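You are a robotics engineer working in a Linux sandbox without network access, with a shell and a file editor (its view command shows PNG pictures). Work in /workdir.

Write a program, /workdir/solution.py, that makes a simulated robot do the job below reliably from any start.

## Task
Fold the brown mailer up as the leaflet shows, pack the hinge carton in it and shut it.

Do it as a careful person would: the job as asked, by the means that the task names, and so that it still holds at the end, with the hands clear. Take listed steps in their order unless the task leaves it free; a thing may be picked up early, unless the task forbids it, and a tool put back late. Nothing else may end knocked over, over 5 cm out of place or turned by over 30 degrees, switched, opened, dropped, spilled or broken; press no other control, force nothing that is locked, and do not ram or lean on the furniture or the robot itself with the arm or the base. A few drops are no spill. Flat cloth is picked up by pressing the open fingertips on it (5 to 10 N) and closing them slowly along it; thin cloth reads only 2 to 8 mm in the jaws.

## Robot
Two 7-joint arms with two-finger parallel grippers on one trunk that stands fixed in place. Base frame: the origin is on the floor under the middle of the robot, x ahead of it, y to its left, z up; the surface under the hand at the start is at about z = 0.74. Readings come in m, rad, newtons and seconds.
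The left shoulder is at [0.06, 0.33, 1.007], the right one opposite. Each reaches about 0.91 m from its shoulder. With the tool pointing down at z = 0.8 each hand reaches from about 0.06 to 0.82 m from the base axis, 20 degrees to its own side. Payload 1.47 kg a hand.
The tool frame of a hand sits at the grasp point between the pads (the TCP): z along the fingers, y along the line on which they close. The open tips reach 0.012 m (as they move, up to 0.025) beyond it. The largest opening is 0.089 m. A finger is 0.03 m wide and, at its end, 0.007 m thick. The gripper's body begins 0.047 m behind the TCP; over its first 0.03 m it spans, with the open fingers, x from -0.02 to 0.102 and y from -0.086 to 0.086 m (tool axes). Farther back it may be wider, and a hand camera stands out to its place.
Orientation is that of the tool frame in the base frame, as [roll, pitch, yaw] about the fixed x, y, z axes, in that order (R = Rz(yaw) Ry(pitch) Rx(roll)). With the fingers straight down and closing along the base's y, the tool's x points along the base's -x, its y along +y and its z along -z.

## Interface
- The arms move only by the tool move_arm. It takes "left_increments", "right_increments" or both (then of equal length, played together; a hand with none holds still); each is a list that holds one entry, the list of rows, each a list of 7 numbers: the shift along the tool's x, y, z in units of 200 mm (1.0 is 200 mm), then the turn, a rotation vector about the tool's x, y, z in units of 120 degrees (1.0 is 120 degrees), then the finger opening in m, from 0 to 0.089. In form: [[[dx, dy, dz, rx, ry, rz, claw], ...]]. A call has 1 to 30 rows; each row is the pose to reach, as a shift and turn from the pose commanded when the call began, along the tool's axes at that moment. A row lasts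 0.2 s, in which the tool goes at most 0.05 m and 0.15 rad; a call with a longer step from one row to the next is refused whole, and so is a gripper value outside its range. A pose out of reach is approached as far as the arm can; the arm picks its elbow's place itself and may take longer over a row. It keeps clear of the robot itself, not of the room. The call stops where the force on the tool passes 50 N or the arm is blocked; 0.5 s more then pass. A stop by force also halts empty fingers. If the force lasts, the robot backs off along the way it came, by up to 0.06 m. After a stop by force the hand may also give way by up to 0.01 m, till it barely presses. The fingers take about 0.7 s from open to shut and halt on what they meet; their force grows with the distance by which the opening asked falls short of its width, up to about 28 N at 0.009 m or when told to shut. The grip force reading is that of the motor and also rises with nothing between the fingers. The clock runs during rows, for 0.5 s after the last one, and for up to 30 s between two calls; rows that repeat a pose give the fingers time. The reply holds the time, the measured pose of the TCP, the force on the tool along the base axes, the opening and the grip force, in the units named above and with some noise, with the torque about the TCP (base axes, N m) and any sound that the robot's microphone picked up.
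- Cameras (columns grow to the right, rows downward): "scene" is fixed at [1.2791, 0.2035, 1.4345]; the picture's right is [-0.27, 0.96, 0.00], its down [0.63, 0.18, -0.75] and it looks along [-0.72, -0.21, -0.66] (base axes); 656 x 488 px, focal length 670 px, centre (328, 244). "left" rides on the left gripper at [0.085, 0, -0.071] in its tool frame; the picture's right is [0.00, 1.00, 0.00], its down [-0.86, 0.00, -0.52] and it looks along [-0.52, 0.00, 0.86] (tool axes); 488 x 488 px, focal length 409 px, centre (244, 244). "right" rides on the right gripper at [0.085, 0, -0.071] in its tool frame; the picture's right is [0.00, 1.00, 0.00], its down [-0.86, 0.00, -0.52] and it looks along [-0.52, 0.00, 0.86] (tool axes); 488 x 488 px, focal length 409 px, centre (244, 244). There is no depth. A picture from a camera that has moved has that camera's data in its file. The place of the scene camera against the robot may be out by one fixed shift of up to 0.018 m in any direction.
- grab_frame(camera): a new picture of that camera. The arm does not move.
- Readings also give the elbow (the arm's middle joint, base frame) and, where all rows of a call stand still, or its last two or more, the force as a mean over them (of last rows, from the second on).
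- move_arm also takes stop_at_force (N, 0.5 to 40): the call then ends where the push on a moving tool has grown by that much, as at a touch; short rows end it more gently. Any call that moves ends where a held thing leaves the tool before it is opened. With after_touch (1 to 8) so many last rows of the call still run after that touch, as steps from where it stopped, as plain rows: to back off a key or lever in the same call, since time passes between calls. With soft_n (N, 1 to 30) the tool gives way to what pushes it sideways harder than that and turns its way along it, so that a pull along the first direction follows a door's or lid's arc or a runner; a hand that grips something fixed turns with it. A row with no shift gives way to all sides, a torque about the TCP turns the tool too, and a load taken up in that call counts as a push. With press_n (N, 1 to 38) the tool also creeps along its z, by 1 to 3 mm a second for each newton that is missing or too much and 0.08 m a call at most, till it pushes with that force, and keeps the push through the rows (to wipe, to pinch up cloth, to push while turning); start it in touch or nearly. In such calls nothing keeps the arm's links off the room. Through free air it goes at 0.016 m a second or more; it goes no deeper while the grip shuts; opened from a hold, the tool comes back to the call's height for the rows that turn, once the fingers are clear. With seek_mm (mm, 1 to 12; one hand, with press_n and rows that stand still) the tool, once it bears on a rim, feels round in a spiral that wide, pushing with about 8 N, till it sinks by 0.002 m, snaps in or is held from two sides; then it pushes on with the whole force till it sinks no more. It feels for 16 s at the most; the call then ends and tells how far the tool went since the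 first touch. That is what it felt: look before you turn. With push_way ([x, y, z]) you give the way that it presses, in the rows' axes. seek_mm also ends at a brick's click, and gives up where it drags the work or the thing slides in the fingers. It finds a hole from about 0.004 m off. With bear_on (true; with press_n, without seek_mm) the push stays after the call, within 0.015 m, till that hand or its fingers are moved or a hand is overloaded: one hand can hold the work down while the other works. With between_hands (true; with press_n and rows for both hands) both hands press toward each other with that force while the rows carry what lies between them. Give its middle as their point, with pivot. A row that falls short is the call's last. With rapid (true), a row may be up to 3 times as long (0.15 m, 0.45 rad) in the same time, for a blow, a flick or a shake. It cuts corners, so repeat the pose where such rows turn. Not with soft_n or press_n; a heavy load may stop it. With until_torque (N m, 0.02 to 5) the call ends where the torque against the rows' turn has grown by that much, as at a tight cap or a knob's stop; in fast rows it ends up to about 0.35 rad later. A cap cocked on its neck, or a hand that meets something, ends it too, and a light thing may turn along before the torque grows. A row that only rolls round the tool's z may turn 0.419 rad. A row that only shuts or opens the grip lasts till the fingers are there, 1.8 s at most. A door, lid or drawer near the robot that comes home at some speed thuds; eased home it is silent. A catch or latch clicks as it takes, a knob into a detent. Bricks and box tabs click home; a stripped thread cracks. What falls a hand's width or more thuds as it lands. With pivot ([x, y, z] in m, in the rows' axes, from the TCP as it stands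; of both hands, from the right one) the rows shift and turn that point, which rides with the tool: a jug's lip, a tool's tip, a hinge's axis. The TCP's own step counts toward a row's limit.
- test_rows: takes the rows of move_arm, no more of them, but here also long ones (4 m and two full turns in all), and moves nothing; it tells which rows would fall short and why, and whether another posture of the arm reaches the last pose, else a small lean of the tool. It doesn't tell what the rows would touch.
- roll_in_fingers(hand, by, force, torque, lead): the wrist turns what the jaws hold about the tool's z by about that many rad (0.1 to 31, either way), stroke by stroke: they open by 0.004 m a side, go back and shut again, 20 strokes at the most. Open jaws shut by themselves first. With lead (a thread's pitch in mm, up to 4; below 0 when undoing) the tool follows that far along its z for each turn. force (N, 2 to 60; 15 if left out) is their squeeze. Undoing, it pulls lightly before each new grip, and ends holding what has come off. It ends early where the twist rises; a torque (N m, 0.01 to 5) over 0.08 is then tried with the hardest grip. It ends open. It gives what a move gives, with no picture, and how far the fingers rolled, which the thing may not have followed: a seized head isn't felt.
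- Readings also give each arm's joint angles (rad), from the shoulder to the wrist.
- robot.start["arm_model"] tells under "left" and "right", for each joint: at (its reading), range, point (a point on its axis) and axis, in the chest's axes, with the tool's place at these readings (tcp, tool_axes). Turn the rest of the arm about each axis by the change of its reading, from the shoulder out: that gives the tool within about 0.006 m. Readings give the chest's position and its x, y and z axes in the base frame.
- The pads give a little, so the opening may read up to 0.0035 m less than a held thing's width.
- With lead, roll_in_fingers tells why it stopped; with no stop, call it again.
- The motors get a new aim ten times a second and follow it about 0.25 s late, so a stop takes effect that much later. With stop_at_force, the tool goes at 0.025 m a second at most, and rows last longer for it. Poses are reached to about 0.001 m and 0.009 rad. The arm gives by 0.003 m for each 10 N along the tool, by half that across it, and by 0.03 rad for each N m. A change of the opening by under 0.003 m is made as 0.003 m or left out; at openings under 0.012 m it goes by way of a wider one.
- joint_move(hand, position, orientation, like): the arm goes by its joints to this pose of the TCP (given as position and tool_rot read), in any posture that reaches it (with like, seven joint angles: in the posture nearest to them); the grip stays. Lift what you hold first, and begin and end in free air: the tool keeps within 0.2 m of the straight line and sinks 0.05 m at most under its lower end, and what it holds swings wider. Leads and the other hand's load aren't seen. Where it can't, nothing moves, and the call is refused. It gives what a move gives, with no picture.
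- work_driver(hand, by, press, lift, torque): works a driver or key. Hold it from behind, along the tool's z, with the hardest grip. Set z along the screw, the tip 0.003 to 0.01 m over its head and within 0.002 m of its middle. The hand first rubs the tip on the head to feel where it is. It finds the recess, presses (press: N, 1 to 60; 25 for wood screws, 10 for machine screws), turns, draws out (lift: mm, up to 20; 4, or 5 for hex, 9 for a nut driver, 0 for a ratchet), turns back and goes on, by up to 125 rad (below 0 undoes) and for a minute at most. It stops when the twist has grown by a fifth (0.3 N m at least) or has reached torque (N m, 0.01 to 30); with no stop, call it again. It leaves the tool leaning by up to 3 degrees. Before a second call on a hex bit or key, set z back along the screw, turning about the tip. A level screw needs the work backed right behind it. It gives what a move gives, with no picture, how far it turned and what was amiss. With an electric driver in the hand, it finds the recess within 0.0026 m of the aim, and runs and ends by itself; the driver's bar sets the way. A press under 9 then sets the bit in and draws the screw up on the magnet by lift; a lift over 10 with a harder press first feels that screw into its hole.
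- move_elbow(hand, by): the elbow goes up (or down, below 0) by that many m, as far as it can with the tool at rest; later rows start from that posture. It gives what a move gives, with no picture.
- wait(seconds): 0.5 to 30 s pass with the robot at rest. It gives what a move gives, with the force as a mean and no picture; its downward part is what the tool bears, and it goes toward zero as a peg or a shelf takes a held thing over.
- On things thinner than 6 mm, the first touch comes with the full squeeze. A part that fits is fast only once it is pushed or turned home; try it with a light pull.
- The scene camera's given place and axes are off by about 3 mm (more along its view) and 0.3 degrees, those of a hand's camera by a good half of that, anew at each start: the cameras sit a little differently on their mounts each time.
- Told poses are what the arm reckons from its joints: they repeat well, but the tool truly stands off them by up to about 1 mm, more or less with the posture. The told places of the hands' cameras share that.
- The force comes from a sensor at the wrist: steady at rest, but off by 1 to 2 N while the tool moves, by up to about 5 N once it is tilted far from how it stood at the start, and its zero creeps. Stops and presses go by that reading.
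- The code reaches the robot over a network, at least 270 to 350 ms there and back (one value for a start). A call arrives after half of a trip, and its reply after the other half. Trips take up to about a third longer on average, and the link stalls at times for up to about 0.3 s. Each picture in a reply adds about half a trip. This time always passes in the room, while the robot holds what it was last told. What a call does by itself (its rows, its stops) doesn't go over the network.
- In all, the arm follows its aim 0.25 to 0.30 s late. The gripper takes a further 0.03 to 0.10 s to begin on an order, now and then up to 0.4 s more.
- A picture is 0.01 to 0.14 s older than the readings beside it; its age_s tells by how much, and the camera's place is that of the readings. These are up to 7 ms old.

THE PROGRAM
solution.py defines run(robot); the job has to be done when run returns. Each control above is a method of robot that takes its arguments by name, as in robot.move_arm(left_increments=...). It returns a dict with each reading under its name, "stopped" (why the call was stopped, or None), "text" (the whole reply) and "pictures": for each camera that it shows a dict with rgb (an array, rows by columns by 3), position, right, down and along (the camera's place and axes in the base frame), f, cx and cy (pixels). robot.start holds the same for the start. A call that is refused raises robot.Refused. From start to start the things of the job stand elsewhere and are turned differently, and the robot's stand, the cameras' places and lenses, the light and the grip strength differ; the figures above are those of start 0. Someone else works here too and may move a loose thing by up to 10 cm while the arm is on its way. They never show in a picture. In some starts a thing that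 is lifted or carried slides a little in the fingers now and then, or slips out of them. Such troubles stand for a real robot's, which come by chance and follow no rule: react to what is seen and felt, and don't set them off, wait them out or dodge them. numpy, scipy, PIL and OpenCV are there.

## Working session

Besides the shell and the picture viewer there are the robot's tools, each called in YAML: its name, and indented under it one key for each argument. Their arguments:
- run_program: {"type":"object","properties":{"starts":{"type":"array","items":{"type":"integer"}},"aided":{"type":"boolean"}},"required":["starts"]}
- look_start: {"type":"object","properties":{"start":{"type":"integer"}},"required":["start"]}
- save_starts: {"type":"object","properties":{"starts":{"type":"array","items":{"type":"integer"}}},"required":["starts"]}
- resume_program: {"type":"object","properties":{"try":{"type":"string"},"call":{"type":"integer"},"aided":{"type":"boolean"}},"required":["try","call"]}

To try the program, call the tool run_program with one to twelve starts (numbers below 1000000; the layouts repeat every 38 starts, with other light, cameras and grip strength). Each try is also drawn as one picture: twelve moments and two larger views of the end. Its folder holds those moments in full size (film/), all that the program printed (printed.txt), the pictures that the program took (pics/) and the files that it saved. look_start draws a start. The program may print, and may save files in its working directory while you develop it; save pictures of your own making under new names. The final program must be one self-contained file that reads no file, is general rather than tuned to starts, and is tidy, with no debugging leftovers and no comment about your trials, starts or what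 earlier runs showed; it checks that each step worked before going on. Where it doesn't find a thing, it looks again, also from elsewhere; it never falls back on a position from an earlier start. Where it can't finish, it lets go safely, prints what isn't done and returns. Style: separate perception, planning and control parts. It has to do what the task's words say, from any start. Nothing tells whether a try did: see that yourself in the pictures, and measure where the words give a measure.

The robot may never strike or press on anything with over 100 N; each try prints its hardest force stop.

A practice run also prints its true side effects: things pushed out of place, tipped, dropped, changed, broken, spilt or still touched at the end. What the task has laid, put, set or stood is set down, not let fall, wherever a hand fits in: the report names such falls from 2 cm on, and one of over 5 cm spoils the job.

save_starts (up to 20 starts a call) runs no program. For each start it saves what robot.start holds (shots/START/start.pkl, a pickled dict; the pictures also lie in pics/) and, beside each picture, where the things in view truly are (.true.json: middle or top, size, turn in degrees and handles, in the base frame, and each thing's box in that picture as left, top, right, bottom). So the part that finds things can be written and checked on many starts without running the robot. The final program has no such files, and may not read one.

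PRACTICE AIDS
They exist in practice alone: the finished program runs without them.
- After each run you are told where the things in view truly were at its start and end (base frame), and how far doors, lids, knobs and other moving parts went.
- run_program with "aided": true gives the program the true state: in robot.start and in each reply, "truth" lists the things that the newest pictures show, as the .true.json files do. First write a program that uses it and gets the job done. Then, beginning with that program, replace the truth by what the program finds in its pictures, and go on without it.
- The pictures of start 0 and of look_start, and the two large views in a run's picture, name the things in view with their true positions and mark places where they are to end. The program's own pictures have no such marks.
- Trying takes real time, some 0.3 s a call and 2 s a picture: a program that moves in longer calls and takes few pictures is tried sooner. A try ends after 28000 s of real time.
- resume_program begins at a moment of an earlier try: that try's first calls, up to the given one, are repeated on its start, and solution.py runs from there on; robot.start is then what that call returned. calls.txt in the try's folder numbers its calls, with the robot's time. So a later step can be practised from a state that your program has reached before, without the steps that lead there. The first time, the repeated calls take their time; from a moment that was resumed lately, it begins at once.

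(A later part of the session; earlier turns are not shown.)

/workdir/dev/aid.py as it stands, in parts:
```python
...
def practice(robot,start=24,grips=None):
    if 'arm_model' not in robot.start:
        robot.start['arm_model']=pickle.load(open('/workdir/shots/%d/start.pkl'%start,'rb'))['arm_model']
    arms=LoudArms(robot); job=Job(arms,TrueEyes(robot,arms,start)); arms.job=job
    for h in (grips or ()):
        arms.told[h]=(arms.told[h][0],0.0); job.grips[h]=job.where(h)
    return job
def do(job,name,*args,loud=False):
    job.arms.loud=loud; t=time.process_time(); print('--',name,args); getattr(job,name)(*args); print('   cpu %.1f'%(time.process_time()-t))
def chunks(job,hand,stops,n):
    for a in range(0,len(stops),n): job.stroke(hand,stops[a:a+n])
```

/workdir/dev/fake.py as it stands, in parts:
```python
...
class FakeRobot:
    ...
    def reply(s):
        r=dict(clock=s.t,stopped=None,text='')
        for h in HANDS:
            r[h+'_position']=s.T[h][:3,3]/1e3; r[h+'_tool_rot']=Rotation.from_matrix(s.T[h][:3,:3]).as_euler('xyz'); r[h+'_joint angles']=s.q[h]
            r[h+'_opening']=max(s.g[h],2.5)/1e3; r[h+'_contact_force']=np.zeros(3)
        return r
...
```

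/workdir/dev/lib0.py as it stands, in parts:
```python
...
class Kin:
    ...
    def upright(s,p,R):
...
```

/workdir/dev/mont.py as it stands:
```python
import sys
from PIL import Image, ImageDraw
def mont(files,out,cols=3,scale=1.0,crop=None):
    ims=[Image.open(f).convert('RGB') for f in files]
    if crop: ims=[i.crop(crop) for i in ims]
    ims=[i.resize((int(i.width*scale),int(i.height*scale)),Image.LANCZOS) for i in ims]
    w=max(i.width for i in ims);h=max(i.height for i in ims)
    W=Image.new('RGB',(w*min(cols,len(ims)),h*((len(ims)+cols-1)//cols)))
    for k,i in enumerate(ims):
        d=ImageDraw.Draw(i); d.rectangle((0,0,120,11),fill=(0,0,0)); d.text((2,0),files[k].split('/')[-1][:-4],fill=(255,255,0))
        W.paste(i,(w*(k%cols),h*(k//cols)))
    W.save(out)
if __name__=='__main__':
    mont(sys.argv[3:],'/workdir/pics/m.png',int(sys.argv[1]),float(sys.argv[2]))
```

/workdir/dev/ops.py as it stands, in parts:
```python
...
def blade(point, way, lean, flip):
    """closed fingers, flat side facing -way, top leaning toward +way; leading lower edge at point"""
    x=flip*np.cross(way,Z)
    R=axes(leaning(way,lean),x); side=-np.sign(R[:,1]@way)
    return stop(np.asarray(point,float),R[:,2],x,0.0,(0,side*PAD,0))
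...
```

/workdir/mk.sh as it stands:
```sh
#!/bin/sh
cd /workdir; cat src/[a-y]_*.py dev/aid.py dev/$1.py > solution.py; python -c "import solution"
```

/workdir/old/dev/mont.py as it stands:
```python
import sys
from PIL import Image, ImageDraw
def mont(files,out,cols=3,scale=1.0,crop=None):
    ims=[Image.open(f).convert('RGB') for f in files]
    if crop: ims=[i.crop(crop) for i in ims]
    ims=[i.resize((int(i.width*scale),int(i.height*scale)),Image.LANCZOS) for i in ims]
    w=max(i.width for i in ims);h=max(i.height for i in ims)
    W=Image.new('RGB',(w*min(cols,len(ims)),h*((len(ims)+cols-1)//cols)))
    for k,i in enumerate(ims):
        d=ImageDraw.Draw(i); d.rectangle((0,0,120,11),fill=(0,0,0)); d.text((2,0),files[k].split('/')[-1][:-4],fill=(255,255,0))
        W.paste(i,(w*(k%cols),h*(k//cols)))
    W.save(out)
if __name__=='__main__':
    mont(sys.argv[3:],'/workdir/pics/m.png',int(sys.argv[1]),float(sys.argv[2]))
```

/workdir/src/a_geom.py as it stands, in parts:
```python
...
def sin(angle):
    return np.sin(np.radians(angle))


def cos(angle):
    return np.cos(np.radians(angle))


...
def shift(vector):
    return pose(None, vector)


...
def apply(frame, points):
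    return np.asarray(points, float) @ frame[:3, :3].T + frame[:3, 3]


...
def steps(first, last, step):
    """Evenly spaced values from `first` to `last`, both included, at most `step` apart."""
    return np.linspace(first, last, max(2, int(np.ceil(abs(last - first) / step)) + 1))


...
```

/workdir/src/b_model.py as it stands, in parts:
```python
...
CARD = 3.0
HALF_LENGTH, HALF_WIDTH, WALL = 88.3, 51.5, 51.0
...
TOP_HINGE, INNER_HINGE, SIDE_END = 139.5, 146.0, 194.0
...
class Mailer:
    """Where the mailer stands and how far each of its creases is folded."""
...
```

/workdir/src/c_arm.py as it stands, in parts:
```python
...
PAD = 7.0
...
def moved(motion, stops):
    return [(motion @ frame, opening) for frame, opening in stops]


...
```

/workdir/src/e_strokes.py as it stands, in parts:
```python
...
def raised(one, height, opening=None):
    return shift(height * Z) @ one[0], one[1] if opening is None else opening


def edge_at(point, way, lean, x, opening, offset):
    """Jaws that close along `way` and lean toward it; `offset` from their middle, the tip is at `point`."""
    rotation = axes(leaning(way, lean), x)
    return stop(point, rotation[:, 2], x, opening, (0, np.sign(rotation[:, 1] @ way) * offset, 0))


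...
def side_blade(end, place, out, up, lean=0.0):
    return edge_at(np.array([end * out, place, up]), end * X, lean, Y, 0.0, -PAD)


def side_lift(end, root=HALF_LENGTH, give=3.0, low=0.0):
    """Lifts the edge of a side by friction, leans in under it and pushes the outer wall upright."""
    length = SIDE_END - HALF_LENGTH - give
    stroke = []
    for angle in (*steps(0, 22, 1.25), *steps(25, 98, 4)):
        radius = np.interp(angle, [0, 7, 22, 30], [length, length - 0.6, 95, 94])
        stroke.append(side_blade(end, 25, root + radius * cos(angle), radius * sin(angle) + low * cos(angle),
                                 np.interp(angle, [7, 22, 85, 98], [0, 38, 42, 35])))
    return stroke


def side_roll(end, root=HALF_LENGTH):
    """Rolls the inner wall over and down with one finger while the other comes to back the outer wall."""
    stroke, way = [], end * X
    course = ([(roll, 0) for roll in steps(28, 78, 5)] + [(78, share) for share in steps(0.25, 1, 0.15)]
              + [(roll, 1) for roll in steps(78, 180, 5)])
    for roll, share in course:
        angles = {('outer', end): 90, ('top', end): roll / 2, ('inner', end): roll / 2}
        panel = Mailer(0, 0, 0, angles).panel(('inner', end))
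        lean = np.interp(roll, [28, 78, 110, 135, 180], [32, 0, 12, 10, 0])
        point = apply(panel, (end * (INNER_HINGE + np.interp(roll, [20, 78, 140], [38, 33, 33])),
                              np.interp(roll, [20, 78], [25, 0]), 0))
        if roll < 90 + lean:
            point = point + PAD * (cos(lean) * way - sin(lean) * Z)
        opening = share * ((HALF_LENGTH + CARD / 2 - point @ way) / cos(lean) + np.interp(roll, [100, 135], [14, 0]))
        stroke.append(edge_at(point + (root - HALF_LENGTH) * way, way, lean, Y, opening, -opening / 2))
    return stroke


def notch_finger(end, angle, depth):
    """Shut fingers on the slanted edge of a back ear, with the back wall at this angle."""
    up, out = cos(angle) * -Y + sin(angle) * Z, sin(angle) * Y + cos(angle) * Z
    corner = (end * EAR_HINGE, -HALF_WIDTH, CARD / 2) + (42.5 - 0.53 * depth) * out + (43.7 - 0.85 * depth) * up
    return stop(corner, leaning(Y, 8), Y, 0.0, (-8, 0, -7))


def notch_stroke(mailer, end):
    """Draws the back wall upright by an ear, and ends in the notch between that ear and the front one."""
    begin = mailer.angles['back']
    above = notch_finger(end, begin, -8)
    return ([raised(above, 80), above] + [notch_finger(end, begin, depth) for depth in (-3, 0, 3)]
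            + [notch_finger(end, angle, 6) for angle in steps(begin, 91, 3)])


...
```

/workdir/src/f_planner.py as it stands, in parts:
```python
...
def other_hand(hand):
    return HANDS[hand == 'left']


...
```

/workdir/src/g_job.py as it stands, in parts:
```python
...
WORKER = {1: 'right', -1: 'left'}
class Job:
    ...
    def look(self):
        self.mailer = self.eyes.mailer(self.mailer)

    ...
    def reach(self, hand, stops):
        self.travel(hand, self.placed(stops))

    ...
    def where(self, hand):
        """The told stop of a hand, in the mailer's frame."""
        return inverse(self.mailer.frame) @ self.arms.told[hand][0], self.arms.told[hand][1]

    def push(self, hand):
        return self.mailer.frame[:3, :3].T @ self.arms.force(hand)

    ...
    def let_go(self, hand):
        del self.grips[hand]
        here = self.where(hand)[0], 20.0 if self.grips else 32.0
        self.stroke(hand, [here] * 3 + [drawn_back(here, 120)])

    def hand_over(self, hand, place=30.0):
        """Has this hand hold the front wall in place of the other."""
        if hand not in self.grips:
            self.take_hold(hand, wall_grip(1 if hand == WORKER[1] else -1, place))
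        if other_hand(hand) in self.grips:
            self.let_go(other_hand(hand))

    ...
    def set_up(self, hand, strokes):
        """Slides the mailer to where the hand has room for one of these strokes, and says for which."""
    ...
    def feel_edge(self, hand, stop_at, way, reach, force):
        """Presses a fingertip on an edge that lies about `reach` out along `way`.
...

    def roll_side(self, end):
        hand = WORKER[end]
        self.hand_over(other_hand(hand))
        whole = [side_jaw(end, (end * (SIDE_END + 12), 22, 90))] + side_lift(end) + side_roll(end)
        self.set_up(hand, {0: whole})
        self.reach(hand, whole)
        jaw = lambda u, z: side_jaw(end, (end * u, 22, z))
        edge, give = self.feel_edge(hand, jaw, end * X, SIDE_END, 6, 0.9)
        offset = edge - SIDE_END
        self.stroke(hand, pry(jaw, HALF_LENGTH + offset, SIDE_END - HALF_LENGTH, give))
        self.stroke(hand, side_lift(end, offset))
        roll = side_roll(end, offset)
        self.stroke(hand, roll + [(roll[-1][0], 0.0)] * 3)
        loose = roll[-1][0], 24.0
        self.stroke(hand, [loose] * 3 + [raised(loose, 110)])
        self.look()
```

resume_program:
  try: "033_start24"
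  call: 105
  aided: true

```text
start 24: the program ran to its end; ended at 287 s after 30 calls; force stops 0; side effects: rb box right front ear is still touched; rb box right back ear is still touched; rb box left side is still touched; rb box left inner is still touched; picture: runs/034_start24/film.png
truly, at the start (base frame, m): brown mailer middle [0.566, 0.059, 0.741], turned -179.0 degrees; hinge carton middle [0.816, -0.001, 0.753], turned -17.0 degrees; brown mailer inside top [0.567, 0.055, 0.743], turned -179.0 degrees; mailer leaflet middle [0.55, -0.304, 0.873], turned 180.0 degrees; brown mailer right front ear middle [0.457, 0.132, 0.741], turned to -0.0 degrees (shut 90.0, open 0.0); brown mailer right wall top middle [0.424, 0.056, 0.741], turned to -0.0 degrees (shut 90.0, open 0.0); brown mailer right inner wall middle [0.396, 0.055, 0.741], turned to 0.0 degrees (shut 90.0, open 0.0); brown mailer right outer wall middle [0.452, 0.057, 0.741], turned to -0.0 degrees (shut 90.0, open 0.0); brown mailer front wall middle [0.565, 0.136, 0.741], turned to 0.0 degrees (shut 90.0, open 0.0); brown mailer right lid wing middle [0.475, -0.096, 0.741], turned to 0.0 degrees (shut 90.0, open 0.0); brown mailer tuck flap middle [0.572, -0.165, 0.741], turned to -0.0 degrees (shut 90.0, open 0.0); brown mailer right back ear middle [0.461, -0.019, 0.741], turned to 0.0 degrees (shut 90.0, open 0.0); brown mailer lid middle [0.57, -0.093, 0.741], turned to -0.0 degrees (shut 90.0, open 0.0); brown mailer back wall middle [0.568, -0.018, 0.741], turned to -0.0 degrees (shut 90.0, open 0.0); brown mailer left front ear middle [0.672, 0.138, 0.741], turned to -0.0 degrees (shut 90.0, open 0.0); brown mailer left lid wing middle [0.665, -0.092, 0.741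], turned to 0.0 degrees (shut 90.0, open 0.0)
truly, at the end (base frame, m): brown mailer middle [0.438, 0.049, 0.798], turned 90.0 degrees; hinge carton middle [0.816, -0.001, 0.753], turned -17.0 degrees; brown mailer inside top [0.434, 0.05, 0.799], turned 90.0 degrees; brown mailer left wall top middle [0.437, -0.006, 0.889], turned to 29.0 degrees (shut 90.0, open 0.0); brown mailer left inner wall middle [0.438, 0.004, 0.867], turned to 110.3 degrees (shut 90.0, open 0.0); brown mailer left outer wall middle [0.437, -0.019, 0.863], turned to 85.4 degrees (shut 90.0, open 0.0); brown mailer left front ear middle [0.469, -0.014, 0.861], turned to 88.7 degrees (shut 90.0, open 0.0); brown mailer right front ear middle [0.473, 0.145, 0.776], turned to 61.2 degrees (shut 90.0, open 0.0); brown mailer right back ear middle [0.404, 0.146, 0.775], turned to 58.8 degrees (shut 90.0, open 0.0); brown mailer right outer wall middle [0.439, 0.152, 0.75], turned to 14.8 degrees (shut 90.0, open 0.0); brown mailer right wall top middle [0.439, 0.18, 0.744], turned to 1.3 degrees (shut 90.0, open 0.0); brown mailer right lid wing middle [0.377, 0.181, 0.842], turned to 0.2 degrees (shut 90.0, open 0.0); brown mailer left lid wing middle [0.375, 0.013, 0.932], turned to -1.5 degrees (shut 90.0, open 0.0); brown mailer right inner wall middle [0.439, 0.207, 0.738], turned to 0.2 degrees (shut 90.0, open 0.0); brown mailer front wall middle [0.492, 0.06, 0.82], turned to 84.6 degrees (shut 90.0, open 0.0); brown mailer back wall middle [0.384, 0.061, 0.821], turned to 84.6 degrees (shut 90.0, open 0.0)
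truly, parts that move: brown mailer right front ear turns from 90 (shut) to 0 (open) degrees: -0 at the start, -0 to 94.4 on the way, 61.2 at the end; brown mailer right wall top turns from 90 (shut) to 0 (open) degrees: -0 at the start, -0.1 to 1.3 on the way, 1.3 at the end; brown mailer right inner wall turns from 90 (shut) to 0 (open) degrees: 0 at the start, 0 to 0.2 on the way, 0.2 at the end; brown mailer right outer wall turns from 90 (shut) to 0 (open) degrees: -0 at the start, -0 to 14.8 on the way, 14.8 at the end; brown mailer front wall turns from 90 (shut) to 0 (open) degrees: 0 at the start, 0 to 89.9 on the way, 84.6 at the end; brown mailer right lid wing turns from 90 (shut) to 0 (open) degrees: 0 at the start, 0 to 0.2 on the way, 0.2 at the end; brown mailer tuck flap turns from 90 (shut) to 0 (open) degrees: -0 at the start, -0 to 1.3 on the way, 1.3 at the end; brown mailer right back ear turns from 90 (shut) to 0 (open) degrees: 0 at the start, 0 to 96.7 on the way, 58.8 at the end
survey (440.0 78.0 -90.0) front=90 back=93 fe+=89 be+=87 fe-=90 be-=90 o-=6
   241 r[ 78.5  51.3 126.9] F[ 0.5  0.5 -0.2] g0.0 box [0. 0.] 0 t0 front=90 back=93 fe+=89 be+=87 fe-=90 be-=90 o-=6
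   246 r[214.3  25.5   1.3] F[ 3.  -5.  13.4] g0.0 box [0. 0.] 0 t0 
   247 r[210.   25.8   1.6] F[ 2.4 -0.2  2.9] g0.0 box [0. 0.] 0 t0 
   249 r[201.3  25.9   1.4] F[ 6.1 -0.2  3.4] g0.0 box [0. 0.] 0 t0 
   250 r[201.1  25.9   1.3] F[ 8.2 -1.2  4.3] g0.0 box [0. 0.] 0 t0 
edge 193.99999999999997 4.005050505050463 0.841360134997899
   252 r[199.9  25.8  12.1] F[8.  1.3 0.4] g0.0 box [0. 0.] 0 t0 t+=5 i+=5
   254 r[192.8  27.1  25.2] F[9.3 1.2 2.2] g0.0 box [-1.  0.] 0 t0 t+=15 i+=16
   257 r[177.8  25.5  41.6] F[4.  0.9 1.1] g0.0 box [-1.  0.] 0 t0 o+=9 t+=22 i+=20
   259 r[146.3  25.2  73.5] F[1.7 0.1 0.3] g0.0 box [-1.  0.] 0 t0 o+=35 t+=25
   261 r[105.   25.1  88.8] F[1.5 0.5 0.4] g0.0 box [-1.  0.] 0 t0 o+=67 t+=21 i+=15
   263 r[80.8 25.1 89. ] F[ 1.9  0.3 -0.4] g0.0 box [-1.  0.] 0 t0 lid=-2 be+=89 w+=-5 o+=83
   265 r[67.  14.7 82.5] F[2.4 1.8 1.6] g0.0 box [-1.  0.] 0 t0 lid=-4 o+=87 t+=29 i+=23 fe-=92 be-=92
   267 r[58.5  3.7 70.5] F[1.6 2.1 2.4] g0.0 box [-1.  0.] 0 t0 t+=34 i+=43
   269 r[74.1 -0.  66.7] F[-0.6  0.2  1.9] g31.2 box [-1.  0.] 0 t0 lid=-6 o+=88 i+=49
   270 r[79.7  0.3 59.9] F[-0.9  0.4  2.8] g45.2 box [-1.  0.] 0 t0 i+=57
   272 r[75.   0.5 41.9] F[1.1 0.9 2.7] g48.4 box [-1.  0.] 0 t0 lid=-1 w+=-3 i+=80
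   274 r[74.4  1.8 37. ] F[ 6.6 -2.2 15.1] g32.0 box [-1.  0.] 0 t0 i+=93
   277 r[79.1  4.1 36.1] F[ 1.3 -0.7  3.6] g20.3 STOP stopped in row 5 (right hand): the held thing left the tool; the commanded pose  box [-3.  1.] 0 t0 back=91 lid=1 w+=-1 t+=30 i+=118 fe-=94 be-=95
   278 r[79.1 -0.6 20.5] F[-1.1 -0.4  0.4] g20.0 box [-1. -1.] -1 t0 front=86 back=89 lid=-1 o+=90 t+=32 i+=129 fe-=93 be-=97
   280 r[85.9  0.6 19. ] F[-1.8  0.8  2.5] g13.5 box [3. 0.] -1 t0 t+=44 fe-=88 be-=90
   282 r[88.   0.5 17.9] F[2.1 0.6 2.2] g9.1 box [3. 0.] -1 t0 back=93 t+=57 i+=123
   286 r[ 84.8  -0.5 127.8] F[ 0.9  0.4 -0.6] g23.9 box [29. -2.] 0 t28 front=85 o+=85 t+=29 i+=110 fe-=61 be-=59 o-=15
  see  t=286 tilt 28 (438.0 49.0 -90.0) front=85 back=85 fe+=89 be+=87 o+=85 t+=29 i+=110 fe-=61 be-=59 o-=15
```

```bash
cd /workdir && python dev/mont.py 2 1.4 $(ls runs/034_start24/pics/*.png | tail -4 | head -2)
```

```text
(no output)
```

View /workdir/pics/m.png

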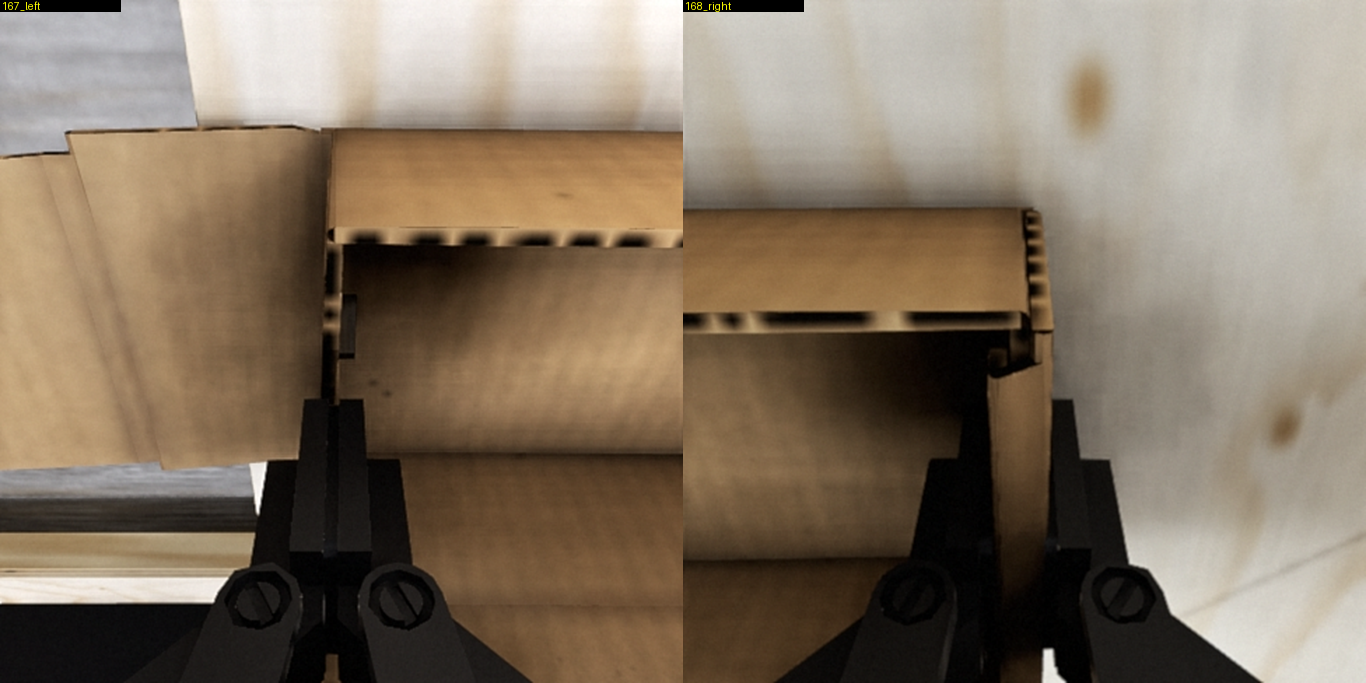

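```bash
cd /workdir
python - <<'EOF'
p='src/e_strokes.py'; s=open(p).read()
a=s.index('def side_roll'); b=s.index('def notch_finger')
s=s[:a]+'''def side_roll(end, root=HALF_LENGTH):
    """Rolls the inner wall over and down with one finger while the other comes to back the outer wall."""
    stroke, way = [], end * X
    course = ([(20, radius, 0) for radius in (32, 26, 20, 14)] + [(roll, 13, 0) for roll in steps(24, 78, 7)]
              + [(78, 13, share) for share in steps(0.3, 1, 0.18)]
              + [(roll, np.interp(roll, [95, 135], [13, 32]), 1) for roll in steps(78, 180, 5)])
    for roll, radius, share in course:
        top = min(roll - 10, 95)
        panel = Mailer(0, 0, 0, {('outer', end): 90, ('top', end): top, ('inner', end): roll - top}).panel(('inner', end))
        lean = np.interp(roll, [20, 78, 110, 135, 180], [32, 0, 10, 8, 0])
        point = apply(panel, (end * (INNER_HINGE + radius), np.interp(roll, [20, 78], [25, 12]), 0))
        if roll < 90 + lean:
            point = point + PAD * (cos(lean) * way - sin(lean) * Z)
        opening = share * ((HALF_LENGTH + CARD / 2 - point @ way) / cos(lean) + np.interp(roll, [110, 140], [14, 0]))
        stroke.append(edge_at(point + (root - HALF_LENGTH) * way, way, lean, Y, opening, -opening / 2))
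    return stroke


'''+s[b:]
s=s.replace("(42.5 - 0.53 * depth) * out + (43.7 - 0.85 * depth) * up","(48 - 0.53 * depth) * out + (41.5 - 0.85 * depth) * up").replace("steps(begin, 91, 3)","steps(begin, 85, 3)")
open(p,'w').write(s)
EOF
cat > dev/e13.py <<'EOF'
def run(robot):
    j=practice(robot,24,['right']); m=j.mailer; j.arms.loud=True
    st=notch_stroke(m,-1); j.reach('left',st); chunks(j,'left',st[1:],9)
    for k in range(2):
        f=j.push('left'); d=np.clip((f-(0,0,20))/2.2,-4,4)*(0,1,1)
        j.stroke('left',moved(shift(d),[j.where('left')]))
    j.let_go('right'); j.look()
    end=1; hand='right'; blade=functools.partial(side_blade,end,25)
    whole=[blade(SIDE_END+12,90)]+side_lift(end)+side_roll(end)
    j.reach(hand,whole)
    edge,give,low=j.feel_edge(hand,blade,end*X,SIDE_END,5); print('edge',edge,give,low)
    L=SIDE_END-HALF_LENGTH; root=edge-L
    lift=side_lift(end,root,give,low); roll=side_roll(end,root)
    chunks(j,hand,lift,13); chunks(j,hand,roll,4)
    j.stroke(hand,[(roll[-1][0],0.0)]*4); print(j.arms.reply['text'][-300:])
    for c in ('right',): robot.grab_frame(camera=c)
    j.stroke(hand,[(roll[-1][0],24.0)]*3)
    loose=roll[-1][0],80.0
    j.stroke(hand,[loose]*3+[raised(loose,110)]); j.look()
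    for c in ('right',): robot.grab_frame(camera=c)
EOF
./mk.sh e13
```

```text
(no output)
```

resume_program:
  try: "030_start24"
  call: 90
  aided: true

```text
start 24: the program ran to its end; ended at 282 s after 37 calls; force stops 0; side effects: rb box right front ear is still touched; rb box right back ear is still touched; picture: runs/035_start24/film.png
truly, at the start (base frame, m): brown mailer middle [0.566, 0.059, 0.741], turned -179.0 degrees; hinge carton middle [0.816, -0.001, 0.753], turned -17.0 degrees; brown mailer inside top [0.567, 0.055, 0.743], turned -179.0 degrees; mailer leaflet middle [0.55, -0.304, 0.873], turned 180.0 degrees; brown mailer right front ear middle [0.457, 0.132, 0.741], turned to -0.0 degrees (shut 90.0, open 0.0); brown mailer right wall top middle [0.424, 0.056, 0.741], turned to -0.0 degrees (shut 90.0, open 0.0); brown mailer right inner wall middle [0.396, 0.055, 0.741], turned to 0.0 degrees (shut 90.0, open 0.0); brown mailer right outer wall middle [0.452, 0.057, 0.741], turned to -0.0 degrees (shut 90.0, open 0.0); brown mailer front wall middle [0.565, 0.136, 0.741], turned to 0.0 degrees (shut 90.0, open 0.0); brown mailer right lid wing middle [0.475, -0.096, 0.741], turned to 0.0 degrees (shut 90.0, open 0.0); brown mailer tuck flap middle [0.572, -0.165, 0.741], turned to -0.0 degrees (shut 90.0, open 0.0); brown mailer right back ear middle [0.461, -0.019, 0.741], turned to 0.0 degrees (shut 90.0, open 0.0); brown mailer lid middle [0.57, -0.093, 0.741], turned to -0.0 degrees (shut 90.0, open 0.0); brown mailer back wall middle [0.568, -0.018, 0.741], turned to -0.0 degrees (shut 90.0, open 0.0); brown mailer left front ear middle [0.672, 0.138, 0.741], turned to -0.0 degrees (shut 90.0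, open 0.0); brown mailer left lid wing middle [0.665, -0.092, 0.741], turned to 0.0 degrees (shut 90.0, open 0.0)
truly, at the end (base frame, m): brown mailer middle [0.439, 0.086, 0.741], turned 89.0 degrees; hinge carton middle [0.816, -0.001, 0.753], turned -17.0 degrees; brown mailer inside top [0.435, 0.086, 0.743], turned 89.0 degrees; brown mailer right outer wall middle [0.441, 0.2, 0.744], turned to 6.6 degrees (shut 90.0, open 0.0); brown mailer left lid wing middle [0.386, -0.008, 0.843], turned to 0.6 degrees (shut 90.0, open 0.0); brown mailer right wall top middle [0.441, 0.228, 0.748], turned to -0.1 degrees (shut 90.0, open 0.0); brown mailer front wall middle [0.49, 0.085, 0.767], turned to 91.6 degrees (shut 90.0, open 0.0); brown mailer back wall middle [0.387, 0.087, 0.767], turned to 89.8 degrees (shut 90.0, open 0.0); brown mailer lid middle [0.387, 0.087, 0.842], turned to 0.3 degrees (shut 90.0, open 0.0); brown mailer right inner wall middle [0.442, 0.256, 0.751], turned to 0.1 degrees (shut 90.0, open 0.0); brown mailer tuck flap middle [0.388, 0.087, 0.914], turned to 1.2 degrees (shut 90.0, open 0.0); brown mailer left front ear middle [0.466, -0.001, 0.765], turned to 87.6 degrees (shut 90.0, open 0.0); brown mailer left back ear middle [0.408, 0.0, 0.766], turned to 87.1 degrees (shut 90.0, open 0.0); brown mailer left outer wall middle [0.437, -0.028, 0.742], turned to 0.1 degrees (shut 90.0, open 0.0); brown mailer left wall top middle [0.436, -0.057, 0.742], turned to -0.0 degrees (shut 90.0, open 0.0); brown mailer left inner wall middle [0.435, -0.085, 0.742], turned to 0.1 degrees (shut 90.0, open 0.0)
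truly, parts that move: brown mailer right front ear turns from 90 (shut) to 0 (open) degrees: -0 at the start, -0 to 107.7 on the way, 102.6 at the end; brown mailer right wall top turns from 90 (shut) to 0 (open) degrees: -0 at the start, -0.1 to -0 on the way, -0.1 at the end; brown mailer right inner wall turns from 90 (shut) to 0 (open) degrees: 0 at the start, 0 to 0.1 on the way, 0.1 at the end; brown mailer right outer wall turns from 90 (shut) to 0 (open) degrees: -0 at the start, -0 to 6.6 on the way, 6.6 at the end; brown mailer front wall turns from 90 (shut) to 0 (open) degrees: 0 at the start, 0 to 92.6 on the way, 91.6 at the end; brown mailer right lid wing turns from 90 (shut) to 0 (open) degrees: 0 at the start, 0 to 0.2 on the way, 0.2 at the end; brown mailer tuck flap turns from 90 (shut) to 0 (open) degrees: -0 at the start, -0 to 1.3 on the way, 1.2 at the end; brown mailer right back ear turns from 90 (shut) to 0 (open) degrees: 0 at the start, 0 to 110.2 on the way, 105.6 at the end
 t0 back=88
   229 l[-83.6  -2.8  40.5] F[-0.2 -3.4 18.7] g0.0 box [0. 0.] 0 t0 
   230 l[-83.3  -2.7  40.4] F[-0.6  0.1 17.1] g0.0 box [0. 0.] 0 t0 be-=91
   233 r[ 79.4  50.4 125.9] F[ 0.5  0.3 -0.8] g32.0 box [0. 0.] 0 t0 fe-=92
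  see  t=233 tilt 0 (440.0 79.0 -90.0) front=90 back=88 fe+=89 be+=87 fe-=92 be-=92 o-=6
   235 r[ 80.2  51.  127.5] F[ 0.1  0.1 -0.4] g0.0 box [0. 0.] 0 t0 be+=87
   239 r[215.2  25.2   1.4] F[ 2.3 -4.1 10.6] g0.0 box [0. 0.] 0 t0 
   241 r[210.3  24.9   1.6] F[ 2.3 -0.6  3.1] g0.0 box [0. 0.] 0 t0 
   242 r[201.8  25.2   1.6] F[ 6.3 -1.7  4. ] g0.0 box [0. 0.] 0 t0 
   243 r[201.6  25.3   1.6] F[ 8.2 -1.6  4.7] g0.0 box [0. 0.] 0 t0 
   244 r[201.6  25.4   1.6] F[ 6.4 -0.3  3.7] g0.0 box [0. 0.] 0 t0 
   245 r[201.5  25.4   1.6] F[ 7.8 -1.8  4.6] g0.0 box [0. 0.] 0 t0 
edge 194.59999999999994 3.428282828282761 0.9413601349979217
   249 r[193.5  26.3  23.2] F[6.  0.5 0.3] g0.0 box [-3.  0.] 0 t0 o+=5 t+=9 i+=9 fe-=98 be-=99
   252 r[157.3  24.4  65.8] F[ 0.   0.2 -0.3] g0.0 box [-10.  -1.] 0 t0 front=92 back=91 o+=0 t+=-0 i+=0 fe-=107 be-=109
   256 r[81.5 25.  89. ] F[ 0.5  0.4 -0.2] g0.0 box [-10.  -1.] 0 t0 
   258 r[90.4 25.1 69.1] F[ 0.2  0.6 -0.3] g0.0 box [-10.  -1.] 0 t0 
   259 r[83.7 20.  66.3] F[ 0.3  0.5 -0.1] g0.0 box [-10.  -1.] 0 t0 
   261 r[78.9 13.9 61.1] F[ 0.6  0.4 -0.5] g0.0 box [-10.  -1.] 0 t0 
   263 r[86.3 11.8 59.5] F[ 0.5  0.4 -0.4] g17.2 box [-10.  -1.] 0 t0 
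   264 r[90.4 12.1 57.5] F[ 0.6  0.4 -0.6] g27.3 box [-10.  -1.] 0 t0 
   266 r[85.  11.8 47.2] F[ 0.4  0.4 -0.4] g38.5 box [-10.  -1.] 0 t0 
   268 r[79.2 12.4 36.5] F[ 0.5  0.3 -0.2] g38.5 box [-10.  -1.] 0 t0 
   270 r[75.4 11.8 26.2] F[ 0.5  0.2 -0.3] g29.1 box [-10.  -1.] 0 t0 
   272 r[80.3 11.7 22. ] F[ 0.4  0.5 -0.4] g19.5 box [-10.  -1.] 0 t0 
   273 r[85.3 11.6 19.9] F[-0.2 -0.5 -0.2] g9.6 box [-10.  -1.] 0 t0 fe+=73
   275 r[80.9  8.9 20.6] F[-7.  -2.7 -0.5] g3.1 box [-7. -1.] -1 t0 fe+=87 fe-=103 be-=106
er_force: 18.6
right_joint angles: [0.609, 0.408, 0.091, 2.084, -0.049, 0.654, 0.716]
right_elbow: [0.1921, -0.2322, 1.255]
right joints allow a turn about the tool's z of: [2.967, -4.363]
chest position: [-0.0002, 0.0001, 1.007]
chest axes: [[1.0, 0.0, 0.0002], [0.0, 1.0, 0.0], [-0.0002, 0.0, 1.0]]
   278 r[80.8  8.8 20.4] F[ 0.7  0.1 -0.4] g23.9 box [-7. -1.] -1 t0 be-=92
   280 r[ 86.4  12.1 140.1] F[ 0.6  0.5 -0.8] g80.1 box [-7. -1.] -1 t0 
  see  t=280 tilt 0 (439.0 86.0 -91.0) front=92 back=90 fe+=88 be+=87 fe-=92 be-=92 o-=7
```

```bash
cd /workdir
python - <<'EOF'
p='src/e_strokes.py'; s=open(p).read()
a=s.index('def side_lift'); b=s.index('def side_roll')
s=s[:a]+'''def side_under(end, angle, radius=94.0, root=HALF_LENGTH):
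    return side_blade(end, 25, root + radius * cos(angle), radius * sin(angle),
                      np.interp(angle, [7, 22, 85, 98], [0, 36, 42, 35]))


def side_lift(end, root=HALF_LENGTH, give=3.0, low=0.0):
    """Lifts the edge of a side by friction, leans in under it and pushes the outer wall upright."""
    length = SIDE_END - HALF_LENGTH - give
    there = [raised(side_under(end, angle, np.interp(angle, [0, 7, 22, 30], [length, length - 0.6, 95, 94]), root),
                    low * cos(angle)) for angle in (*steps(0, 22, 1.25), *steps(25, 98, 4))]
    leave = side_under(end, 20, 122, root)
    return there, [side_under(end, angle, 94, root) for angle in steps(86, 22, 13)] + [leave, raised(leave, 90)]


def side_scoop(end):
    """Slips under a side that has been lifted before and pushes the outer wall upright again."""
    entry = side_under(end, 18, 122)
    return [raised(entry, 90), entry] + [side_under(end, angle) for angle in steps(18, 98, 6)]


'''+s[b:]
open(p,'w').write(s)
p='src/g_job.py'; s=open(p).read()
a=s.index('    def roll_side')
s=s[:a]+'''    def lift_side(self, end):
        hand = WORKER[end]
        self.hand_over(other_hand(hand))
        blade = functools.partial(side_blade, end, 25)
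        whole = [blade(SIDE_END + 14, 90), *sum(side_lift(end), [])]
        self.set_up(hand, {0: whole})
        self.reach(hand, whole)
        edge, give, low = self.feel_edge(hand, blade, end * X, SIDE_END, 6)
        for stroke in side_lift(end, edge - SIDE_END + HALF_LENGTH, give, low):
            self.stroke(hand, stroke)
        self.look()

    def hold_ears(self, end):
        """Keeps both long walls upright with one hand, so that the other is free for the first side."""
        hand = WORKER[end]
        self.hand_over(other_hand(hand))
        stroke = notch_stroke(self.mailer, end)
        self.reach(hand, stroke)
        free = self.push(hand)
        self.stroke(hand, stroke[1:])
        for _ in range(2):
            step = np.clip((self.push(hand) - free - 20 * Z) / 2.2, -4, 4) * (0, 1, 1)
            self.stroke(hand, moved(shift(step), [self.where(hand)]))
        self.let_go(other_hand(hand))
        self.look()

    def roll_side(self, end):
        hand = WORKER[end]
        scoop, roll = side_scoop(end), side_roll(end)
        self.reach(hand, scoop + roll)
        self.stroke(hand, scoop[1:])
        self.stroke(hand, roll + [(roll[-1][0], 0.0)] * 3)
        loose = roll[-1][0], 80.0
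        self.stroke(hand, [loose] * 4 + [raised(loose, 110)])
        self.look()
'''
open(p,'w').write(s)
EOF
cat > dev/e13.py <<'EOF'
def run(robot):
    j=practice(robot,24,['right'])
    do(j,'lift_side',-1,loud=1); do(j,'lift_side',1,loud=1); do(j,'hold_ears',1,loud=1)
    end=-1; hand='left'; scoop, roll = side_scoop(end), side_roll(end)
    j.reach(hand,scoop+roll); j.stroke(hand,scoop[1:]); chunks(j,hand,roll,4)
    j.stroke(hand,[(roll[-1][0],0.0)]*4)
    for c in ('left',): robot.grab_frame(camera=c)
    j.stroke(hand,[(roll[-1][0],24.0)]*3)
    loose=roll[-1][0],80.0
    j.stroke(hand,[loose]*3+[raised(loose,110)]); j.look()
    for c in ('left',): robot.grab_frame(camera=c)
EOF
./mk.sh e13; grep -n " 20[0-2]\.\| 199\." runs/030_start24/calls.txt
```

```text
79:79 200.0 s move_arm
80:80 200.3 s grab_frame
81:81 202.9 s joint_move
```

resume_program:
  try: "030_start24"
  call: 80
  aided: true

```text
start 24: the program ran to its end; ended at 304 s after 51 calls; force stops 0; side effects: rb box left front ear is still touched; rb box left back ear is still touched; picture: runs/036_start24/film.png
truly, at the start (base frame, m): brown mailer middle [0.566, 0.059, 0.741], turned -179.0 degrees; hinge carton middle [0.816, -0.001, 0.753], turned -17.0 degrees; brown mailer inside top [0.567, 0.055, 0.743], turned -179.0 degrees; mailer leaflet middle [0.55, -0.304, 0.873], turned 180.0 degrees; brown mailer right front ear middle [0.457, 0.132, 0.741], turned to -0.0 degrees (shut 90.0, open 0.0); brown mailer right wall top middle [0.424, 0.056, 0.741], turned to -0.0 degrees (shut 90.0, open 0.0); brown mailer right inner wall middle [0.396, 0.055, 0.741], turned to 0.0 degrees (shut 90.0, open 0.0); brown mailer right outer wall middle [0.452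, 0.057, 0.741], turned to -0.0 degrees (shut 90.0, open 0.0); brown mailer front wall middle [0.565, 0.136, 0.741], turned to 0.0 degrees (shut 90.0, open 0.0); brown mailer right lid wing middle [0.475, -0.096, 0.741], turned to 0.0 degrees (shut 90.0, open 0.0); brown mailer tuck flap middle [0.572, -0.165, 0.741], turned to -0.0 degrees (shut 90.0, open 0.0); brown mailer right back ear middle [0.461, -0.019, 0.741], turned to 0.0 degrees (shut 90.0, open 0.0); brown mailer lid middle [0.57, -0.093, 0.741], turned to -0.0 degrees (shut 90.0, open 0.0); brown mailer back wall middle [0.568, -0.018, 0.741], turned to -0.0 degrees (shut 90.0, open 0.0); brown mailer left front ear middle [0.672, 0.138, 0.741], turned to -0.0 degrees (shut 90.0, open 0.0); brown mailer left lid wing middle [0.665, -0.092, 0.741], turned to 0.0 degrees (shut 90.0, open 0.0)
truly, at the end (base frame, m): brown mailer middle [0.439, 0.078, 0.741], turned 90.0 degrees; hinge carton middle [0.816, -0.001, 0.753], turned -17.0 degrees; brown mailer inside top [0.435, 0.078, 0.743], turned 90.0 degrees; brown mailer left back ear middle [0.409, -0.008, 0.766], turned to 85.5 degrees (shut 90.0, open 0.0); brown mailer left front ear middle [0.468, -0.008, 0.766], turned to 87.6 degrees (shut 90.0, open 0.0); brown mailer left outer wall middle [0.439, -0.029, 0.758], turned to 41.2 degrees (shut 90.0, open 0.0); brown mailer left wall top middle [0.439, -0.051, 0.778], turned to 10.6 degrees (shut 90.0, open 0.0); brown mailer left inner wall middle [0.439, -0.068, 0.8], turned to 1.3 degrees (shut 90.0, open 0.0); brown mailer left lid wing middle [0.385, -0.017, 0.843], turned to 0.6 degrees (shut 90.0, open 0.0); brown mailer right lid wing middle [0.385, 0.174, 0.843], turned to 0.1 degrees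 (shut 90.0, open 0.0); brown mailer right inner wall middle [0.439, 0.176, 0.804], turned to 32.4 degrees (shut 90.0, open 0.0); brown mailer front wall middle [0.49, 0.078, 0.767], turned to 90.3 degrees (shut 90.0, open 0.0); brown mailer back wall middle [0.387, 0.078, 0.767], turned to 88.5 degrees (shut 90.0, open 0.0); brown mailer tuck flap middle [0.384, 0.078, 0.914], turned to 1.2 degrees (shut 90.0, open 0.0); brown mailer lid middle [0.385, 0.078, 0.842], turned to 0.1 degrees (shut 90.0, open 0.0); brown mailer right wall top middle [0.439, 0.197, 0.785], turned to 56.9 degrees (shut 90.0, open 0.0)
truly, parts that move: brown mailer right front ear turns from 90 (shut) to 0 (open) degrees: -0 at the start, -0.6 to 171.5 on the way, 88.9 at the end; brown mailer right wall top turns from 90 (shut) to 0 (open) degrees: -0 at the start, -0 to 100.1 on the way, 56.9 at the end; brown mailer right inner wall turns from 90 (shut) to 0 (open) degrees: 0 at the start, 0 to 64.5 on the way, 32.4 at the end; brown mailer right outer wall turns from 90 (shut) to 0 (open) degrees: -0 at the start, -0 to 90.5 on the way, 88.8 at the end; brown mailer front wall turns from 90 (shut) to 0 (open) degrees: 0 at the start, 0 to 91.2 on the way, 90.3 at the end; brown mailer right lid wing turns from 90 (shut) to 0 (open) degrees: 0 at the start, 0 to 0.2 on the way, 0.1 at the end; brown mailer tuck flap turns from 90 (shut) to 0 (open) degrees: -0 at the start, -0 to 1.2 on the way, 1.2 at the end; brown mailer right back ear turns from 90 (shut) to 0 (open) degrees: 0 at the start, -1.2 to 168.6 on the way, 88.6 at the end
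1  25.1   1.6] F[ 2.9 -4.3 11.5] g0.0 box [4. 0.] 0 t0 
   242 r[210.7  25.    1.5] F[ 2.6 -0.3  3.4] g0.0 box [4. 0.] 0 t0 
   244 r[202.6  25.3   1.7] F[8.3 0.3 1.7] g0.0 box [1. 0.] 0 t0 
   250 r[140.4  24.5  80.8] F[2.1 0.4 0.8] g0.0 box [2. 0.] 0 t0 o+=45 t+=26 i+=13
   253 r[85.3 24.9 88.6] F[1.1 0.3 0. ] g0.0 box [3. 0.] 0 t0 o+=87 t+=18 i+=6
   256 r[214.2  24.6 127.9] F[ 0.2  0.2 -0.4] g0.0 box [ 4. -1.] 0 t0 o+=42 t+=11 i+=1 i-=21
  see  t=256 tilt 0 (439.0 75.0 -90.0) front=90 back=48 fe+=89 be+=87 o+=42 t+=11 fe-=90 be-=89 o-=12 t-=43 i-=21
   cpu 0.2
-- hold_ears (1,)
   263 r[82.  -3.6 41.3] F[ 1.1 -5.7 13.5] g0.0 box [0. 0.] 0 t0 back=88 fe+=92
   264 r[81.4 -3.5 41. ] F[ 0.6 -2.6 16.1] g0.0 box [0. 0.] 0 t0 be+=89
   265 r[81.  -3.6 40.8] F[ 1.2 -2.2 19.8] g0.0 box [0. 0.] 0 t0 fe+=94 o-=13
   269 l[-83.9  53.  126.2] F[0.  0.1 0.3] g32.0 box [0. 0.] 0 t0 t-=23 i-=10
  see  t=269 tilt 0 (439.0 75.0 -90.0) front=91 back=88 fe+=94 be+=90 o+=41 t+=11 fe-=90 be-=89 o-=12 t-=23 i-=10
   cpu 0.1
   271 l[-84.2  52.8 126.7] F[0.  0.1 0.2] g0.0 box [0. 0.] 0 t0 
   278 l[-81.4  24.9  89.3] F[-0.4 -0.4  1.1] g0.0 box [0. 0.] 0 t0 o-=78 t-=31 i-=14
   280 l[-90.1  25.9  69.6] F[-0.9  0.1  2.7] g0.0 box [0. 1.] 0 t0 t-=36 i-=16
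   282 l[-83.3  20.1  66. ] F[-0.8  0.9  1.6] g0.0 box [0. 1.] 0 t0 o-=89 t-=33 i-=14
   283 l[-78.3  15.9  62.8] F[-2.   2.1  3.1] g0.0 box [0. 0.] 0 t0 t-=47 i-=17
   285 l[-84.7  13.6  61. ] F[-0.5  0.   4.3] g17.2 box [0. 0.] 0 t0 t-=55
   287 l[-89.2  13.7  59.6] F[-0.6  0.   4.6] g27.3 box [0. 0.] 0 t0 t-=59
   289 l[-84.2  13.7  50. ] F[-0.6  0.4  4. ] g39.5 box [0. 1.] 0 t0 t-=78
   290 l[-78.   13.6  39.5] F[-0.1  1.   4.1] g41.1 box [0. 1.] 0 t0 front=91 t-=99
   292 l[-76.1  13.8  32.8] F[-3.8 -2.9 13.6] g32.5 box [0. 1.] 0 t0 i-=54
   295 l[-80.4  12.2  21.3] F[-0.4  0.   0.4] g20.0 STOP stopped in row 4 (left hand): the held thing left the tool; the commanded pose i box [0. 1.] 0 t0 fe+=92 t-=96 i-=64
   296 l[-80.4  12.2  21.3] F[-1.3  0.3  0.4] g20.8 box [0. 0.] 0 t0 t-=98 i-=61
   297 l[-82.4  12.6  21.8] F[ 2.6 -0.3  2.7] g20.3 box [-2.  0.] 0 t0 fe+=90
   299 l[-82.4  12.7  21.5] F[1.9 0.1 3.4] g20.3 box [-2.  0.] 0 t0 be+=87
   301 l[-84.2  12.   20.6] F[ 1.9 -0.5  0.6] g24.7 box [-3.  0.] 0 t0 be+=90
   303 l[-84.1  12.  139.3] F[-0.2  0.1  0. ] g80.1 box [-3.  0.] 0 t0 fe+=88 o-=12 t-=57 i-=32
  see  t=303 tilt 0 (439.0 78.0 -90.0) front=90 back=88 fe+=88 be+=90 o+=41 t+=11 fe-=89 be-=89 o-=12 t-=57 i-=32
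```

```bash
cd /workdir && head -16 runs/036_start24/printed.txt | cut -c1-170; python dev/mont.py 3 1.0 $(ls runs/036_start24/pics/*.png | tail -3)
```

```text
survey (440.0 79.0 -90.0) front=90 back=46 fe+=89 be+=87 fe-=90 be-=89
-- lift_side (-1,)
   206 l[-214.3   25.1   -3.9] F[-0.1  0.1  0.1] g0.0 box [0. 0.] 0 t0 front=90 back=46 fe+=89 be+=87 fe-=90 be-=89
   208 l[-209.7   25.    -4.7] F[-0.1  0.2  0.2] g0.0 box [0. 0.] 0 t0 
   209 l[-202.8   24.5   -4.9] F[-9.9  0.4  0.3] g0.0 box [6. 1.] 1 t0 
   210 l[-203.2   25.    -4.6] F[-6.9  0.2  0.3] g0.0 box [6. 1.] 0 t0 
   217 l[-142.4   25.4   78.8] F[-2.4 -0.1  2.1] g0.0 box [1. 0.] 0 t0 o-=44 t-=20 i-=14
   221 l[-88.1  24.7  89.9] F[-0.9  0.3  0.5] g0.0 box [0. 0.] 0 t0 o-=86 t-=13 i-=6
   223 l[-216.1   24.8  128. ] F[-0.2  0.   0.4] g0.0 box [0. 0.] 0 t0 back=48 o-=43 t-=8 i-=3
  see  t=223 tilt 0 (440.0 79.0 -90.0) front=90 back=48 fe+=89 be+=87 fe-=90 be-=89 o-=43 t-=8 i-=3
   cpu 0.2
-- lift_side (1,)
   225 l[-215.8   24.8  127.4] F[-0.2  0.1  0.2] g23.9 box [0. 0.] 0 t0 
   232 l[-31.8  52.2  19. ] F[-2.5 -0.6  3.8] g2.9 box [3. 0.] 0 t0 o-=11 t-=42 i-=23
   235 r[ 79.3  51.  126.1] F[0.3 0.2 0. ] g20.0 box [4. 0.] 0 t0 
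   236 r[ 79.7  51.1 126.5] F[ 0.3 -0.  -0.1] g0.0 box [4. 0.] 0 t0 
```

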